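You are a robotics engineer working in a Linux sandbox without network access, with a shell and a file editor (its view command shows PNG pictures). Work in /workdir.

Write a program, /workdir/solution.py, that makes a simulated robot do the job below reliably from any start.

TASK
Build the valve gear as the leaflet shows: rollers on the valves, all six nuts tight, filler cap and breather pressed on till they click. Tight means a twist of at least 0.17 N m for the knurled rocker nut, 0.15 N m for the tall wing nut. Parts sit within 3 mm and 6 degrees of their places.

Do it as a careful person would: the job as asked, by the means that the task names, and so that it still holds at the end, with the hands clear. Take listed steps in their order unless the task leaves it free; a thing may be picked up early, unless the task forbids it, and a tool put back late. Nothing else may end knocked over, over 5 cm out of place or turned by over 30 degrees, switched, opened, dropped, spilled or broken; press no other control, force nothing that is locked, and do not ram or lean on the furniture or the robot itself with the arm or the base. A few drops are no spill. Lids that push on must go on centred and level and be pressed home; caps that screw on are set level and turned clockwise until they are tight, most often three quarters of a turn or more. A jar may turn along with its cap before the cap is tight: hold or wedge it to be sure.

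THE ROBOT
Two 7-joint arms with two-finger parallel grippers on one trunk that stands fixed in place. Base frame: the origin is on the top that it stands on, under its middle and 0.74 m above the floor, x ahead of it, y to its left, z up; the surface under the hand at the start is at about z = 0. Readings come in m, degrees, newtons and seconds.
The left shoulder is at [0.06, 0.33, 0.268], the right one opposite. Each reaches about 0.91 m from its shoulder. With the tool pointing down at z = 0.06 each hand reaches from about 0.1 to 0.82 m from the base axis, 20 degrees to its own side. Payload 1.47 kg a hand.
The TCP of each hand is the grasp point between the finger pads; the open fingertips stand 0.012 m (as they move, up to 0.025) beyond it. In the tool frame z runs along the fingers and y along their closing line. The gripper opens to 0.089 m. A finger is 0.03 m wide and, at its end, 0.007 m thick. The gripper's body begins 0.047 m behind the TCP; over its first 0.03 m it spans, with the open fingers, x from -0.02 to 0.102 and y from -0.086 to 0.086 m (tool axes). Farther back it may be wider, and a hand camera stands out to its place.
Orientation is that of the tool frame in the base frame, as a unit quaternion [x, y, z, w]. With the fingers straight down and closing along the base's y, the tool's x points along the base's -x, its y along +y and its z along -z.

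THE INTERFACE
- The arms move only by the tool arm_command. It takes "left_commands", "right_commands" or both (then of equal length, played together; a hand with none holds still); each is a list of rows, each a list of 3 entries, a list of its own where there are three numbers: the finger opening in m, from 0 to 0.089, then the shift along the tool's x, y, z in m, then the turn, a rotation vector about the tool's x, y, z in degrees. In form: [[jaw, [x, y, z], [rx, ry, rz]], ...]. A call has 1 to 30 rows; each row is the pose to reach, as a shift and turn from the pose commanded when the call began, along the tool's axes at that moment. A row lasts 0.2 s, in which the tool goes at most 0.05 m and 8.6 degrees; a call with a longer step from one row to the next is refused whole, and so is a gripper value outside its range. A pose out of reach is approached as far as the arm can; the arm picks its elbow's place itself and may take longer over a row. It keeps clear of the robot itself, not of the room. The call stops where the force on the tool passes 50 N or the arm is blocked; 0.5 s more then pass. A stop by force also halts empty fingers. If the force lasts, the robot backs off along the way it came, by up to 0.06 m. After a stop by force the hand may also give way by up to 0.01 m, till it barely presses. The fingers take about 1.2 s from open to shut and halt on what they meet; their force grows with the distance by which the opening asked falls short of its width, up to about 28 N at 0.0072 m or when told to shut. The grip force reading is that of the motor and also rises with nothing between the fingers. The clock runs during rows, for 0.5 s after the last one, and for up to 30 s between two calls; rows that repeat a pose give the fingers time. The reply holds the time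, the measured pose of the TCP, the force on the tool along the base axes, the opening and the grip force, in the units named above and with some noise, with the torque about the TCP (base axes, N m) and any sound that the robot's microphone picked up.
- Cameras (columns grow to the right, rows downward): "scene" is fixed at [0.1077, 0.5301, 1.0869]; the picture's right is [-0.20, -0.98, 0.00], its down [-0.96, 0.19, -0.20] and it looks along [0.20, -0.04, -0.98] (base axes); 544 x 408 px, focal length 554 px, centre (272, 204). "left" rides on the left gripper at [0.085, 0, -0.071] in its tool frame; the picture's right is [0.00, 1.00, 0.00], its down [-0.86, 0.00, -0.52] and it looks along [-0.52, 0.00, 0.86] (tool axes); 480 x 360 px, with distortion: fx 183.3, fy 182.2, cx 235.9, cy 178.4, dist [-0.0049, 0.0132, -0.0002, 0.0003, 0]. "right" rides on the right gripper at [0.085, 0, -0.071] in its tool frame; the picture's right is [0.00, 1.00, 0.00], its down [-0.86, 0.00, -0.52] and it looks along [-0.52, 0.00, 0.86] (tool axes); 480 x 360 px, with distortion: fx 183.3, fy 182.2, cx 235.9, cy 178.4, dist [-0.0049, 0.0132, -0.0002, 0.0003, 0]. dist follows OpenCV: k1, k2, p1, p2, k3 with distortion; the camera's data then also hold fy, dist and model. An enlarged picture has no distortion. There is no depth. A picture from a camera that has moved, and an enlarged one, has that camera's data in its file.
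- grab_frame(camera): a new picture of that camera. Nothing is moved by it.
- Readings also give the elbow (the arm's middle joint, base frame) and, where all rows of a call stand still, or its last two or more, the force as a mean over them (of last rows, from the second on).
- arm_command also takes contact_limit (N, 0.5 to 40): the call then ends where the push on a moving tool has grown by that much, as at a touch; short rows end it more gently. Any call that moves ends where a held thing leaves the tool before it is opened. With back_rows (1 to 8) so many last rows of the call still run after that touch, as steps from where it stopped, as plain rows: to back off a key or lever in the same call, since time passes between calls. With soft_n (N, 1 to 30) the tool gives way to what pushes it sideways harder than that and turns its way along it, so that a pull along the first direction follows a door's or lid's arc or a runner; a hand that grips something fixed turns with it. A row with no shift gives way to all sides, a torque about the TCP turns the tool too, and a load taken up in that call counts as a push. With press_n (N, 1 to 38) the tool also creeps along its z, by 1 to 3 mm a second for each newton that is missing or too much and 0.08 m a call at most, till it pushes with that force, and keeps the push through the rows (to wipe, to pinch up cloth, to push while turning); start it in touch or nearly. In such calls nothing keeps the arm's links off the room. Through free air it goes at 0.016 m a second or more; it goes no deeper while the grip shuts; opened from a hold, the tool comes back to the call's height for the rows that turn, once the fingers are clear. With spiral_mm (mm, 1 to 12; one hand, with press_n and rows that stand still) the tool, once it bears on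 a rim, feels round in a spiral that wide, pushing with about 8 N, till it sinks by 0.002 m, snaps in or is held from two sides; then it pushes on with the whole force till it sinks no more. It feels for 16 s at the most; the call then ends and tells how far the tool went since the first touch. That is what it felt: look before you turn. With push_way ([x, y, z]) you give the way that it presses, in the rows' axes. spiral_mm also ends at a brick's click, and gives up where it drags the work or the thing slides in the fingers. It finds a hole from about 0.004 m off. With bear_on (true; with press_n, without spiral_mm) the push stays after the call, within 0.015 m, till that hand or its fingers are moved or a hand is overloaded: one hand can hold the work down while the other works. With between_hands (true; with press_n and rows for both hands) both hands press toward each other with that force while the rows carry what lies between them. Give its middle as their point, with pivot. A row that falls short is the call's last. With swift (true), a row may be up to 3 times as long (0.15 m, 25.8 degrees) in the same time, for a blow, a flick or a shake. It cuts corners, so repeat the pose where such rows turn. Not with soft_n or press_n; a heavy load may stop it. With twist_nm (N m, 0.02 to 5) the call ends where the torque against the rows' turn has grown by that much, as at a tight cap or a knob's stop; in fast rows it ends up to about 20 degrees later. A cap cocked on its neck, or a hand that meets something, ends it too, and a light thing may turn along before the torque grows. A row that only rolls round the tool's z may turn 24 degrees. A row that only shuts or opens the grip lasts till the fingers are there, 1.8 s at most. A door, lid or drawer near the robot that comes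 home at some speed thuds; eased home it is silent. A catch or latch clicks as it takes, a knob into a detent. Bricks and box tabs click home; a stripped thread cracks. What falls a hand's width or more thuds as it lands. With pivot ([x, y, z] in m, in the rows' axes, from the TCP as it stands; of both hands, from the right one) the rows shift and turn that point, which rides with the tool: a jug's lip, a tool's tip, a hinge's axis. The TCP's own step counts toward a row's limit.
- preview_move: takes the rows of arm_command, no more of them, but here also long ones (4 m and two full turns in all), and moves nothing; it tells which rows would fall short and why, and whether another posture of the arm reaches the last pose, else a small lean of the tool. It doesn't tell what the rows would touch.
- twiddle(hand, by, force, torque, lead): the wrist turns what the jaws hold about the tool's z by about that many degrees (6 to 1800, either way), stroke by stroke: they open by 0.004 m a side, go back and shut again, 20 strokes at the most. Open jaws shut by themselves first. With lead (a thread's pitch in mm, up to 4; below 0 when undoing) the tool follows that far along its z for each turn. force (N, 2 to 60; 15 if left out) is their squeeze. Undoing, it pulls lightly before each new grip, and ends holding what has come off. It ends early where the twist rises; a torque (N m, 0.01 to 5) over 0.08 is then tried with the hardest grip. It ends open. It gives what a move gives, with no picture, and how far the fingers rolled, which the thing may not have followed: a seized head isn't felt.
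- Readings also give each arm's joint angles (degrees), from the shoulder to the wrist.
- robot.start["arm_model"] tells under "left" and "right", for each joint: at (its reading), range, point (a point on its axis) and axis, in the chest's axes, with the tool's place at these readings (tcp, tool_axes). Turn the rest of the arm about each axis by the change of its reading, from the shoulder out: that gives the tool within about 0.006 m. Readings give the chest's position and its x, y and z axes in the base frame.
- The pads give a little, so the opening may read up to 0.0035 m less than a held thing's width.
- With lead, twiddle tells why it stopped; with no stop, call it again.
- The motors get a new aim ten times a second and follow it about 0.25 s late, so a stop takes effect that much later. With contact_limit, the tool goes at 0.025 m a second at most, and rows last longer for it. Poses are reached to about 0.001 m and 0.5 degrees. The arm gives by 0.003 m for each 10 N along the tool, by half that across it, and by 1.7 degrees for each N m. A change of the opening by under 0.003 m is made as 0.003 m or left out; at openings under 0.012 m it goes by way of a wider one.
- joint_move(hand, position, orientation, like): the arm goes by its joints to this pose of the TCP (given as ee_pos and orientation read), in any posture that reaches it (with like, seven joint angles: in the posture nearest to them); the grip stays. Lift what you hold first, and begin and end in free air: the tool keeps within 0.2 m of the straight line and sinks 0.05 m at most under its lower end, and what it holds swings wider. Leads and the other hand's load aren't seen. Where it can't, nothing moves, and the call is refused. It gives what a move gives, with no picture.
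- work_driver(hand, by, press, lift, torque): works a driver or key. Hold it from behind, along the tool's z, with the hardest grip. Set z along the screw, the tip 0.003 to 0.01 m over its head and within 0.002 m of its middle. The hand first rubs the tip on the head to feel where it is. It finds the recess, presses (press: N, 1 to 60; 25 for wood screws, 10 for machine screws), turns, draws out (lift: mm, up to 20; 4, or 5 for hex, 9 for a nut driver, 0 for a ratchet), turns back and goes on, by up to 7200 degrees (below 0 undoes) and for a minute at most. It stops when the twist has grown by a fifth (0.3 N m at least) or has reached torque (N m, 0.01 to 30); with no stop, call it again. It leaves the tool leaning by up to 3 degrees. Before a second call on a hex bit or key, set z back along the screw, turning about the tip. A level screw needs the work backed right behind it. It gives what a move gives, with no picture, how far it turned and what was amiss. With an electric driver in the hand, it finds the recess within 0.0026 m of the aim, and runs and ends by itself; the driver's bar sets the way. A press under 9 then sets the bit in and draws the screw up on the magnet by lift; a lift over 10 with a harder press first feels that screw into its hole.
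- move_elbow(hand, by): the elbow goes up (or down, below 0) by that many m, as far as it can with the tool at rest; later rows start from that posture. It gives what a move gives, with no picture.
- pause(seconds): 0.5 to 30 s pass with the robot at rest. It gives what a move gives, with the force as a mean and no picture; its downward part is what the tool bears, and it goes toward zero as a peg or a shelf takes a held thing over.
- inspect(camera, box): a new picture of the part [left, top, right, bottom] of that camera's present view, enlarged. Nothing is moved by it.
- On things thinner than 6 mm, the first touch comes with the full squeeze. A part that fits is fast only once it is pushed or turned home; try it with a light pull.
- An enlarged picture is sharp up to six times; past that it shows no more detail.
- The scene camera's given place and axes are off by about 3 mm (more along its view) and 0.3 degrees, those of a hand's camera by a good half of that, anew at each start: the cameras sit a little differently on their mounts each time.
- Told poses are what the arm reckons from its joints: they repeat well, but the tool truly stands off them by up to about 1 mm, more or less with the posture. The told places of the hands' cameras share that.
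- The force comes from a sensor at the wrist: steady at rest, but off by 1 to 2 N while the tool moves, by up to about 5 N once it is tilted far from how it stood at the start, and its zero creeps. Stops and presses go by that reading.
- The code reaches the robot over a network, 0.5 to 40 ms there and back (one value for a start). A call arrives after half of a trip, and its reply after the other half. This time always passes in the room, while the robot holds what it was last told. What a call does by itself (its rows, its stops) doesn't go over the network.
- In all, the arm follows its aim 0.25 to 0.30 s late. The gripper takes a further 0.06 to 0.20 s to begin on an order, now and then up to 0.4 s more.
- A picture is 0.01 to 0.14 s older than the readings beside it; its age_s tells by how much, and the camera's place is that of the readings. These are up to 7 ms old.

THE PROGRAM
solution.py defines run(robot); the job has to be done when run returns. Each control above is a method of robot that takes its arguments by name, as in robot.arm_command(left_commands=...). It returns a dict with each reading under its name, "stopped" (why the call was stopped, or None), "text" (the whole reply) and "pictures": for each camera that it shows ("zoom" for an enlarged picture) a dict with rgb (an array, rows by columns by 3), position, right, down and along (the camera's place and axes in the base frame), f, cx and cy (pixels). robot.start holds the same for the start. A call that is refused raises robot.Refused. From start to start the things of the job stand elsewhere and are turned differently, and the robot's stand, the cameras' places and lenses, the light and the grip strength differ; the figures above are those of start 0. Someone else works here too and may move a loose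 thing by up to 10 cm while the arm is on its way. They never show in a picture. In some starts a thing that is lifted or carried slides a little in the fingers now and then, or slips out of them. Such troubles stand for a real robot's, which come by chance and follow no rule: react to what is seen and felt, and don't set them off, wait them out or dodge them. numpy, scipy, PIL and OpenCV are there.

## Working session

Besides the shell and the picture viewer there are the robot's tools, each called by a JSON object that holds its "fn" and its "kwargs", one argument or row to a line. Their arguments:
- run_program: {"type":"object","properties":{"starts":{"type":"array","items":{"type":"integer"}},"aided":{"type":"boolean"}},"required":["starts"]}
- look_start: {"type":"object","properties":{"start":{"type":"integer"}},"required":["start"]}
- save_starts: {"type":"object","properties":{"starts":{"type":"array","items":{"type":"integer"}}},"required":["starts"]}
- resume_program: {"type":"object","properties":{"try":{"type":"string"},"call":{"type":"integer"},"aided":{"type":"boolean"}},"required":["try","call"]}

Start 0 reads:
t: 0.0
left_ee_pos: [0.0678, 0.7297, 0.2921]
left_orientation: [0.0, 1.0, -0.002, 0.0]
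left_wrist_force: [0.0, 0.0, 0.0]
left_torque: [0.0, 0.0, 0.0]
left_width: 0.089
left_grip_force: 0.1
left_joint angles: [-87.6, -15.1, -1.1, 122.0, -0.3, 73.3, 91.5]
left_elbow: [0.0581, 0.3041, 0.5649]
right_ee_pos: [0.3879, 0.0523, 0.3064]
right_orientation: [-0.001, 1.0, 0.0, 0.0]
right_wrist_force: [0.0, 0.0, 0.0]
right_torque: [0.0, 0.0, 0.0]
right_width: 0.089
right_grip_force: 0.0
right_joint angles: [42.6, 4.7, 7.0, 98.5, -0.6, 76.8, -130.2]
right_elbow: [0.1118, -0.2742, 0.556]
chest position: [0.0001, 0.0001, 0.268]
chest axes: [[1.0, 0.0004, 0.0], [-0.0004, 1.0, 0.0], [0.0, 0.0, 1.0]]
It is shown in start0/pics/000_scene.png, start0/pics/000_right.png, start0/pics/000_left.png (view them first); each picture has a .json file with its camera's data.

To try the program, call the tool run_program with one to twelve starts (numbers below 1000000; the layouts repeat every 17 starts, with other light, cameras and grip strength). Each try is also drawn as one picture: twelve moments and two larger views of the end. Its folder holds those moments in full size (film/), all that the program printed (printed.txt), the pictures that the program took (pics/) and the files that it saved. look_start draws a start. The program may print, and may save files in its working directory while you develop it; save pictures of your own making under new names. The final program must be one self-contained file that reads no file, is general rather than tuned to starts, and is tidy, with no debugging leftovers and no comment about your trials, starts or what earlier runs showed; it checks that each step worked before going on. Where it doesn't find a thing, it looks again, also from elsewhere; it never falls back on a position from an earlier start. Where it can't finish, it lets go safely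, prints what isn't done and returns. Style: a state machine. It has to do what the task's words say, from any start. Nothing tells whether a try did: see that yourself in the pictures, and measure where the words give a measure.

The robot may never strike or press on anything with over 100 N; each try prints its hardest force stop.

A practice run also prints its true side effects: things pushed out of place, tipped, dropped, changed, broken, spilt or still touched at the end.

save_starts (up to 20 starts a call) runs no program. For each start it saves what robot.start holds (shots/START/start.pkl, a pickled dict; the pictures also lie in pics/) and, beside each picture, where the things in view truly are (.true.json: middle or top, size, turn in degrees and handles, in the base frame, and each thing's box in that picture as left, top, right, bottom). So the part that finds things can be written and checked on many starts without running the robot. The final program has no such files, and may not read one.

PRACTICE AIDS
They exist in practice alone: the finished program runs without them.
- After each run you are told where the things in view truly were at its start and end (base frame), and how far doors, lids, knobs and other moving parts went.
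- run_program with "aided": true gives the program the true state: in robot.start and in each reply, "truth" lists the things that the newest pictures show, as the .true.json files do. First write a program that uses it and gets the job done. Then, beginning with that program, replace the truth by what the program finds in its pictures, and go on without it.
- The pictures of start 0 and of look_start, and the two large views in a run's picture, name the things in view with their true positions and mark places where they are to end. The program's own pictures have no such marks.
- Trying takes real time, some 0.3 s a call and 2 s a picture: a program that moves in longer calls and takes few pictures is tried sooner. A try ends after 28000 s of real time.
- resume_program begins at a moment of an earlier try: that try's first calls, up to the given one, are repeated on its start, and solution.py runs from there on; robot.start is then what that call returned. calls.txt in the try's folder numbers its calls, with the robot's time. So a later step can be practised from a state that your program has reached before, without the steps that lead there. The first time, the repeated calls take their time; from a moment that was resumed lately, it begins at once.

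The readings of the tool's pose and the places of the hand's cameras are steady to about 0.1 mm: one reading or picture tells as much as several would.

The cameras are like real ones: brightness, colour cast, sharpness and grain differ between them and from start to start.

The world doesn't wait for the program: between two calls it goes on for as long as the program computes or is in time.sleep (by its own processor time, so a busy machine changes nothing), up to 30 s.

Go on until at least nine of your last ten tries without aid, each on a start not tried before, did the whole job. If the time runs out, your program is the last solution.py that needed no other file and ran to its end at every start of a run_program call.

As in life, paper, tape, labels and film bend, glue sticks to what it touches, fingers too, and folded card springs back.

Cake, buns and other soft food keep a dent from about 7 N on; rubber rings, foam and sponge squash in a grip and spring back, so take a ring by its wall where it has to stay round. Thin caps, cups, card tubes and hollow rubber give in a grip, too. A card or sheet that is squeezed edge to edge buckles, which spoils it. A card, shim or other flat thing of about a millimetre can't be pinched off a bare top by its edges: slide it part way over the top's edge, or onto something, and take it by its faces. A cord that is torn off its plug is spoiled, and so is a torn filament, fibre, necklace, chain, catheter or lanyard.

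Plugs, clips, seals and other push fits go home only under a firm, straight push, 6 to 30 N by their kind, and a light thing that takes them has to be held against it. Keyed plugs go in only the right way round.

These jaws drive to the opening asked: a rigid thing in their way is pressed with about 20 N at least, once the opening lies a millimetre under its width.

```bash
cd /workdir; ls -laR . | head -50; nproc; free -g; python3 -c "import numpy, scipy, cv2, PIL; print(numpy.__version__, scipy.__version__, cv2.__version__, PIL.__version__)"; cat start0/pics/*.json
```

```text
.:
total 16
drwxr-xr-x  4 agent agent 4096 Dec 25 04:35 .
drwxr-xr-x 22 root  root  4096 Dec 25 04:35 ..
drwxr-xr-x  2 agent agent 4096 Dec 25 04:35 pics
drwxr-xr-x  3 agent agent 4096 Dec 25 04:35 start0

./pics:
total 8
drwxr-xr-x 2 agent agent 4096 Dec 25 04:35 .
drwxr-xr-x 4 agent agent 4096 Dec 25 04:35 ..

./start0:
total 12
drwxr-xr-x 3 agent agent 4096 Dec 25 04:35 .
drwxr-xr-x 4 agent agent 4096 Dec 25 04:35 ..
drwxr-xr-x 2 agent agent 4096 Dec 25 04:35 pics

./start0/pics:
total 840
drwxr-xr-x 2 agent agent   4096 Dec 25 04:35 .
drwxr-xr-x 3 agent agent   4096 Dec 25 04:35 ..
-rw-r--r-- 1 agent agent    274 Jan  1  1970 000_left.json
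-rw-r--r-- 1 agent agent 225648 Jan  1  1970 000_left.png
-rw-r--r-- 1 agent agent    274 Jan  1  1970 000_right.json
-rw-r--r-- 1 agent agent 265035 Jan  1  1970 000_right.png
-rw-r--r-- 1 agent agent    195 Jan  1  1970 000_scene.json
-rw-r--r-- 1 agent agent 343837 Jan  1  1970 000_scene.png
2
               total        used        free      shared  buff/cache   available
Mem:               3           0           3           0           0           3
Swap:              0           0           0
2.3.5 1.16.1 4.12.0 12.3.0
{"position": [-0.0169, 0.7285, 0.363], "right": [0.0002, 1.0, -0.0013], "down": [0.8565, 0.0005, 0.5161], "along": [0.5161, -0.0012, -0.8565], "f": 183.3, "cx": 235.9, "cy": 178.4, "fy": 182.2, "dist": [-0.0049, 0.0132, -0.0002, 0.0003, 0], "model": "radial", "age_s": 0.04}{"position": [0.303, 0.0523, 0.3775], "right": [-0.0001, 1.0, 0.0022], "down": [0.8562, -0.0011, 0.5166], "along": [0.5166, 0.0019, -0.8562], "f": 183.3, "cx": 235.9, "cy": 178.4, "fy": 182.2, "dist": [-0.0049, 0.0132, -0.0002, 0.0003, 0], "model": "radial", "age_s": 0.045}{"position": [0.1077, 0.5301, 1.0869], "right": [-0.1952, -0.9808, 0.0], "down": [-0.9609, 0.1912, -0.2], "along": [0.1962, -0.039, -0.9798], "f": 554.0, "cx": 272.0, "cy": 204.0, "age_s": 0.046}
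```

View /workdir/start0/pics/000_scene.png

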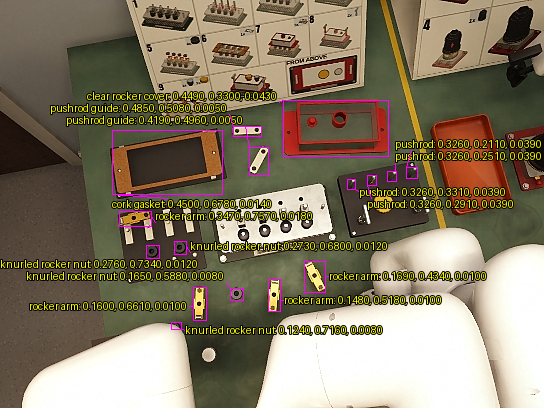

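View /workdir/start0/pics/000_right.png

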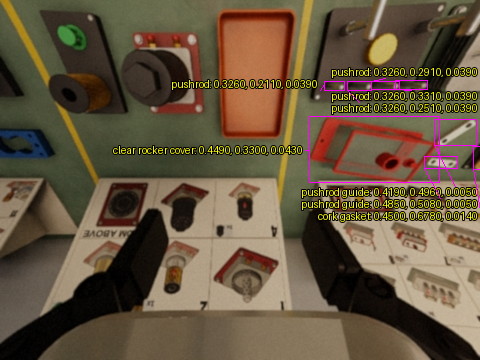

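View /workdir/start0/pics/000_left.png

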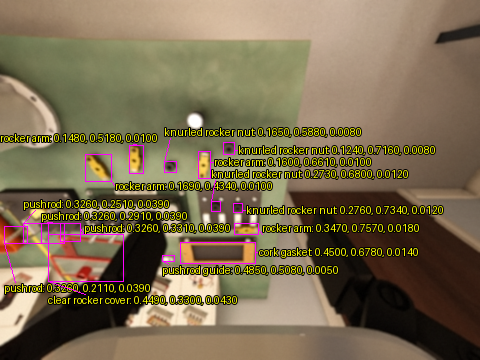

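{"fn": "save_starts", "kwargs": {
  "starts": [0,1,2,3,4,5,6,7,8,9,10,11,12,13,14,15,16]
}}

```text
shots/0: start.pkl, pics/000_scene.true.json, pics/000_right.true.json, pics/000_left.true.json
shots/1: start.pkl, pics/000_scene.true.json, pics/000_right.true.json, pics/000_left.true.json
shots/2: start.pkl, pics/000_scene.true.json, pics/000_right.true.json, pics/000_left.true.json
shots/3: start.pkl, pics/000_scene.true.json, pics/000_right.true.json, pics/000_left.true.json
shots/4: start.pkl, pics/000_scene.true.json, pics/000_right.true.json, pics/000_left.true.json
shots/5: start.pkl, pics/000_scene.true.json, pics/000_right.true.json, pics/000_left.true.json
shots/6: start.pkl, pics/000_scene.true.json, pics/000_right.true.json, pics/000_left.true.json
shots/7: start.pkl, pics/000_scene.true.json, pics/000_right.true.json, pics/000_left.true.json
shots/8: start.pkl, pics/000_scene.true.json, pics/000_right.true.json, pics/000_left.true.json
shots/9: start.pkl, pics/000_scene.true.json, pics/000_right.true.json, pics/000_left.true.json
shots/10: start.pkl, pics/000_scene.true.json, pics/000_right.true.json, pics/000_left.true.json
shots/11: start.pkl, pics/000_scene.true.json, pics/000_right.true.json, pics/000_left.true.json
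shots/12: start.pkl, pics/000_scene.true.json, pics/000_right.true.json, pics/000_left.true.json
shots/13: start.pkl, pics/000_scene.true.json, pics/000_right.true.json, pics/000_left.true.json
shots/14: start.pkl, pics/000_scene.true.json, pics/000_right.true.json, pics/000_left.true.json
shots/15: start.pkl, pics/000_scene.true.json, pics/000_right.true.json, pics/000_left.true.json
shots/16: start.pkl, pics/000_scene.true.json, pics/000_right.true.json, pics/000_left.true.json
```

```bash
cd /workdir; ls -R shots/0; python3 -c "
import json
d=json.load(open('shots/0/pics/000_scene.true.json'))
print(type(d))
for x in (d if isinstance(d,list) else d.items()): print(x)
"
python3 -c "
import pickle
d=pickle.load(open('shots/0/start.pkl','rb'))
for k,v in d.items():
    if k=='pictures':
        for c,p in v.items(): print(c,{a:(b.shape if hasattr(b,'shape') else b) for a,b in p.items()})
    else: print(k,v)
"
```

```text
shots/0:
pics
start.pkl

shots/0/pics:
000_left.json
000_left.png
000_left.true.json
000_right.json
000_right.png
000_right.true.json
000_scene.json
000_scene.png
000_scene.true.json
<class 'dict'>
('time_s', 0.0)
('things', [{'name': 'pushrod', 'centre': [0.326, 0.331, 0.039], 'size': [0.008, 0.008, 0.07], 'yaw': -90.0, 'tilt': 0, 'foot_top_z': [0.004, 0.074], 'box': [347, 179, 355, 189]}, {'name': 'rocker arm', 'centre': [0.148, 0.518, 0.01], 'size': [0.021, 0.061, 0.02], 'yaw': 73.0, 'tilt': 0, 'foot_top_z': [0.0, 0.02], 'box': [268, 279, 280, 311]}, {'name': 'pushrod', 'centre': [0.326, 0.291, 0.039], 'size': [0.008, 0.008, 0.07], 'yaw': -90.0, 'tilt': 0, 'foot_top_z': [0.004, 0.074], 'box': [367, 175, 376, 185]}, {'name': 'rocker arm', 'centre': [0.169, 0.434, 0.01], 'size': [0.021, 0.061, 0.02], 'yaw': 106.0, 'tilt': 0, 'foot_top_z': [0.0, 0.02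], 'box': [304, 261, 325, 292]}, {'name': 'pushrod', 'centre': [0.326, 0.251, 0.039], 'size': [0.008, 0.008, 0.07], 'yaw': -90.0, 'tilt': 0, 'foot_top_z': [0.004, 0.074], 'box': [387, 171, 396, 181]}, {'name': 'rocker arm', 'centre': [0.347, 0.757, 0.018], 'size': [0.021, 0.061, 0.02], 'yaw': -178.0, 'tilt': 0, 'foot_top_z': [0.008, 0.028], 'box': [119, 211, 151, 226]}, {'name': 'pushrod', 'centre': [0.326, 0.211, 0.039], 'size': [0.008, 0.008, 0.07], 'yaw': -90.0, 'tilt': 0, 'foot_top_z': [0.004, 0.074], 'box': [406, 167, 417, 178]}, {'name': 'rocker arm', 'centre': [0.16, 0.661, 0.01], 'size': [0.021, 0.061, 0.02], 'yaw': -102.0, 'tilt': 0, 'foot_top_z': [0.0, 0.02], 'box': [193, 287, 206, 320]}, {'name': 'pushrod guide', 'centre': [0.419, 0.496, 0.005], 'size': [0.058, 0.016, 0.01], 'yaw': -39.0, 'tilt': 0, 'foot_top_z': [0.0, 0.01], 'box': [249, 147, 268, 175]}, {'name': 'pushrod guide', 'centre': [0.485, 0.508, 0.005], 'size': [0.058, 0.016, 0.01], 'yaw': -98.0, 'tilt': 0, 'foot_top_z': [0.0, 0.01], 'box': [233, 126, 261, 136]}, {'name': 'cork gasket', 'centre': [0.45, 0.678, 0.014], 'size': [0.212, 0.094, 0.004], 'yaw': -90.0, 'tilt': 0, 'foot_top_z': [0.012, 0.016], 'box': [112, 130, 222, 194]}, {'name': 'clear rocker cover', 'centre': [0.449, 0.33, 0.043], 'size': [0.212, 0.094, 0.086], 'yaw': 81.0, 'tilt': 0, 'foot_top_z': [0.0, 0.086], 'box': [283, 100, 388, 156]}, {'name': 'knurled rocker nut', 'centre': [0.165, 0.588, 0.008], 'size': [0.023, 0.023, 0.015], 'yaw': -62.0, 'tilt': 0, 'foot_top_z': [0.0, 0.015], 'box': [230, 288, 243, 300]}, {'name': 'knurled rocker nut', 'centre': [0.124, 0.716, 0.008], 'size': [0.023, 0.023, 0.015], 'yaw': -72.0, 'tilt': 0, 'foot_top_z': [0.0, 0.015], 'box': [171, 322, 181, 329]}, {'name': 'knurled rocker nut', 'centre': [0.276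, 0.734, 0.012], 'size': [0.023, 0.023, 0.015], 'yaw': -64.0, 'tilt': 0, 'foot_top_z': [0.004, 0.019], 'box': [146, 245, 159, 258]}, {'name': 'knurled rocker nut', 'centre': [0.273, 0.68, 0.012], 'size': [0.023, 0.023, 0.015], 'yaw': 73.0, 'tilt': 0, 'foot_top_z': [0.004, 0.019], 'box': [174, 241, 186, 254]}])
stopped None
text t: 0.0
left_ee_pos: [0.0678, 0.7297, 0.2921]
left_orientation: [0.0, 1.0, -0.002, 0.0]
left_wrist_force: [0.0, 0.0, 0.0]
left_torque: [0.0, 0.0, 0.0]
left_width: 0.089
left_grip_force: 0.1
left_joint angles: [-87.6, -15.1, -1.1, 122.0, -0.3, 73.3, 91.5]
left_elbow: [0.0581, 0.3041, 0.5649]
right_ee_pos: [0.3879, 0.0523, 0.3064]
right_orientation: [-0.001, 1.0, 0.0, 0.0]
right_wrist_force: [0.0, 0.0, 0.0]
right_torque: [0.0, 0.0, 0.0]
right_width: 0.089
right_grip_force: 0.0
right_joint angles: [42.6, 4.7, 7.0, 98.5, -0.6, 76.8, -130.2]
right_elbow: [0.1118, -0.2742, 0.556]
chest position: [0.0001, 0.0001, 0.268]
chest axes: [[1.0, 0.0004, 0.0], [-0.0004, 1.0, 0.0], [0.0, 0.0, 1.0]]
t 0.0
left_ee_pos [0.0678, 0.7297, 0.2921]
left_orientation [0.0, 1.0, -0.002, 0.0]
left_wrist_force [0.0, 0.0, 0.0]
left_torque [0.0, 0.0, 0.0]
left_width 0.089
left_grip_force 0.1
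left_joint angles [-87.6, -15.1, -1.1, 122.0, -0.3, 73.3, 91.5]
left_elbow [0.0581, 0.3041, 0.5649]
right_ee_pos [0.3879, 0.0523, 0.3064]
right_orientation [-0.001, 1.0, 0.0, 0.0]
right_wrist_force [0.0, 0.0, 0.0]
right_torque [0.0, 0.0, 0.0]
right_width 0.089
right_grip_force 0.0
right_joint angles [42.6, 4.7, 7.0, 98.5, -0.6, 76.8, -130.2]
right_elbow [0.1118, -0.2742, 0.556]
chest position [0.0001, 0.0001, 0.268]
chest axes [[1.0, 0.0004, 0.0], [-0.0004, 1.0, 0.0], [0.0, 0.0, 1.0]]
scene {'position': (3,), 'right': (3,), 'down': (3,), 'along': (3,), 'f': 554.0, 'cx': 272.0, 'cy': 204.0, 'age_s': 0.046, 'rgb': (408, 544, 3)}
right {'position': (3,), 'right': (3,), 'down': (3,), 'along': (3,), 'f': 183.3, 'cx': 235.9, 'cy': 178.4, 'fy': 182.2, 'dist': (5,), 'model': 'radial', 'age_s': 0.045, 'rgb': (360, 480, 3)}
left {'position': (3,), 'right': (3,), 'down': (3,), 'along': (3,), 'f': 183.3, 'cx': 235.9, 'cy': 178.4, 'fy': 182.2, 'dist': (5,), 'model': 'radial', 'age_s': 0.04, 'rgb': (360, 480, 3)}
arm_model {'left': {'at': [-87.57, -15.13, -1.12, 122.05, -0.32, 73.27, 91.47], 'range': [[-175.0, 175.0], [-116.0, 118.0], [-175.0, 175.0], [-3.0, 181.0], [-175.0, 175.0], [-95.0, 178.0], [-175.0, 175.0]], 'point': [[0.06, 0.33, 0.0], [0.06, 0.33, 0.0], [0.0568, 0.2536, 0.2829], [0.0579, 0.3043, 0.2966], [0.0662, 0.6544, 0.2711], [0.0662, 0.6544, 0.2711], [0.0681, 0.73, 0.1738]], 'axis': [[0.0, 0.0, -1.0], [-0.9991, 0.0423, 0.0], [0.011, 0.2608, -0.9653], [-0.9997, 0.0235, -0.0051], [-0.0239, -0.9564, 0.291], [-0.9997, 0.0251, 0.0003], [0.0004, 0.0032, 1.0]], 'slides': [False, False, False, False, False, False, False], 'tcp': [0.068, 0.7296, 0.024], 'tool_axes': [[-1.0, -0.0005, 0.0004], [-0.0005, 1.0, -0.0032], [-0.0004, -0.0032, -1.0]]}, 'right': {'at': [42.64, 4.74, 7.04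, 98.47, -0.59, 76.82, -130.25], 'range': [[-175.0, 175.0], [-116.0, 118.0], [-175.0, 175.0], [-3.0, 181.0], [-175.0, 175.0], [-95.0, 178.0], [-175.0, 175.0]], 'point': [[0.06, -0.33, 0.0], [0.06, -0.33, 0.0], [0.0778, -0.3136, 0.292], [0.1116, -0.2737, 0.2877], [0.339, -0.0061, 0.2851], [0.339, -0.0061, 0.2851], [0.388, 0.052, 0.1881]], 'axis': [[0.0, 0.0, 1.0], [-0.6774, 0.7357, 0.0], [0.0607, 0.0559, 0.9966], [-0.7621, 0.6474, 0.0101], [0.6286, 0.7436, -0.2279], [-0.7636, 0.6457, 0.0001], [0.0, 0.0002, -1.0]], 'slides': [False, False, False, False, False, False, False], 'tcp': [0.388, 0.052, 0.0383], 'tool_axes': [[-1.0, -0.0006, 0.0], [-0.0006, 1.0, 0.0002], [0.0, 0.0002, -1.0]]}}
```

```bash
cd /workdir; mkdir -p v; python3 -c "
import json
d=json.load(open('shots/0/pics/000_scene.true.json'))
print(d.keys())
from PIL import Image
im=Image.open('shots/0/pics/000_scene.png'); im.resize((1632,1224),Image.LANCZOS).save('v/a.png')
ims=[Image.open(f'shots/{i}/pics/000_scene.png') for i in range(1,17)]
for k in range(2):
    M=Image.new('RGB',(544*3,408*3))
    for i,im in enumerate(ims[k*9:k*9+9]): M.paste(im,((i%3)*544,(i//3)*408))
    M.save(f'v/m{k}.png')
"
```

```text
dict_keys(['time_s', 'things'])
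```

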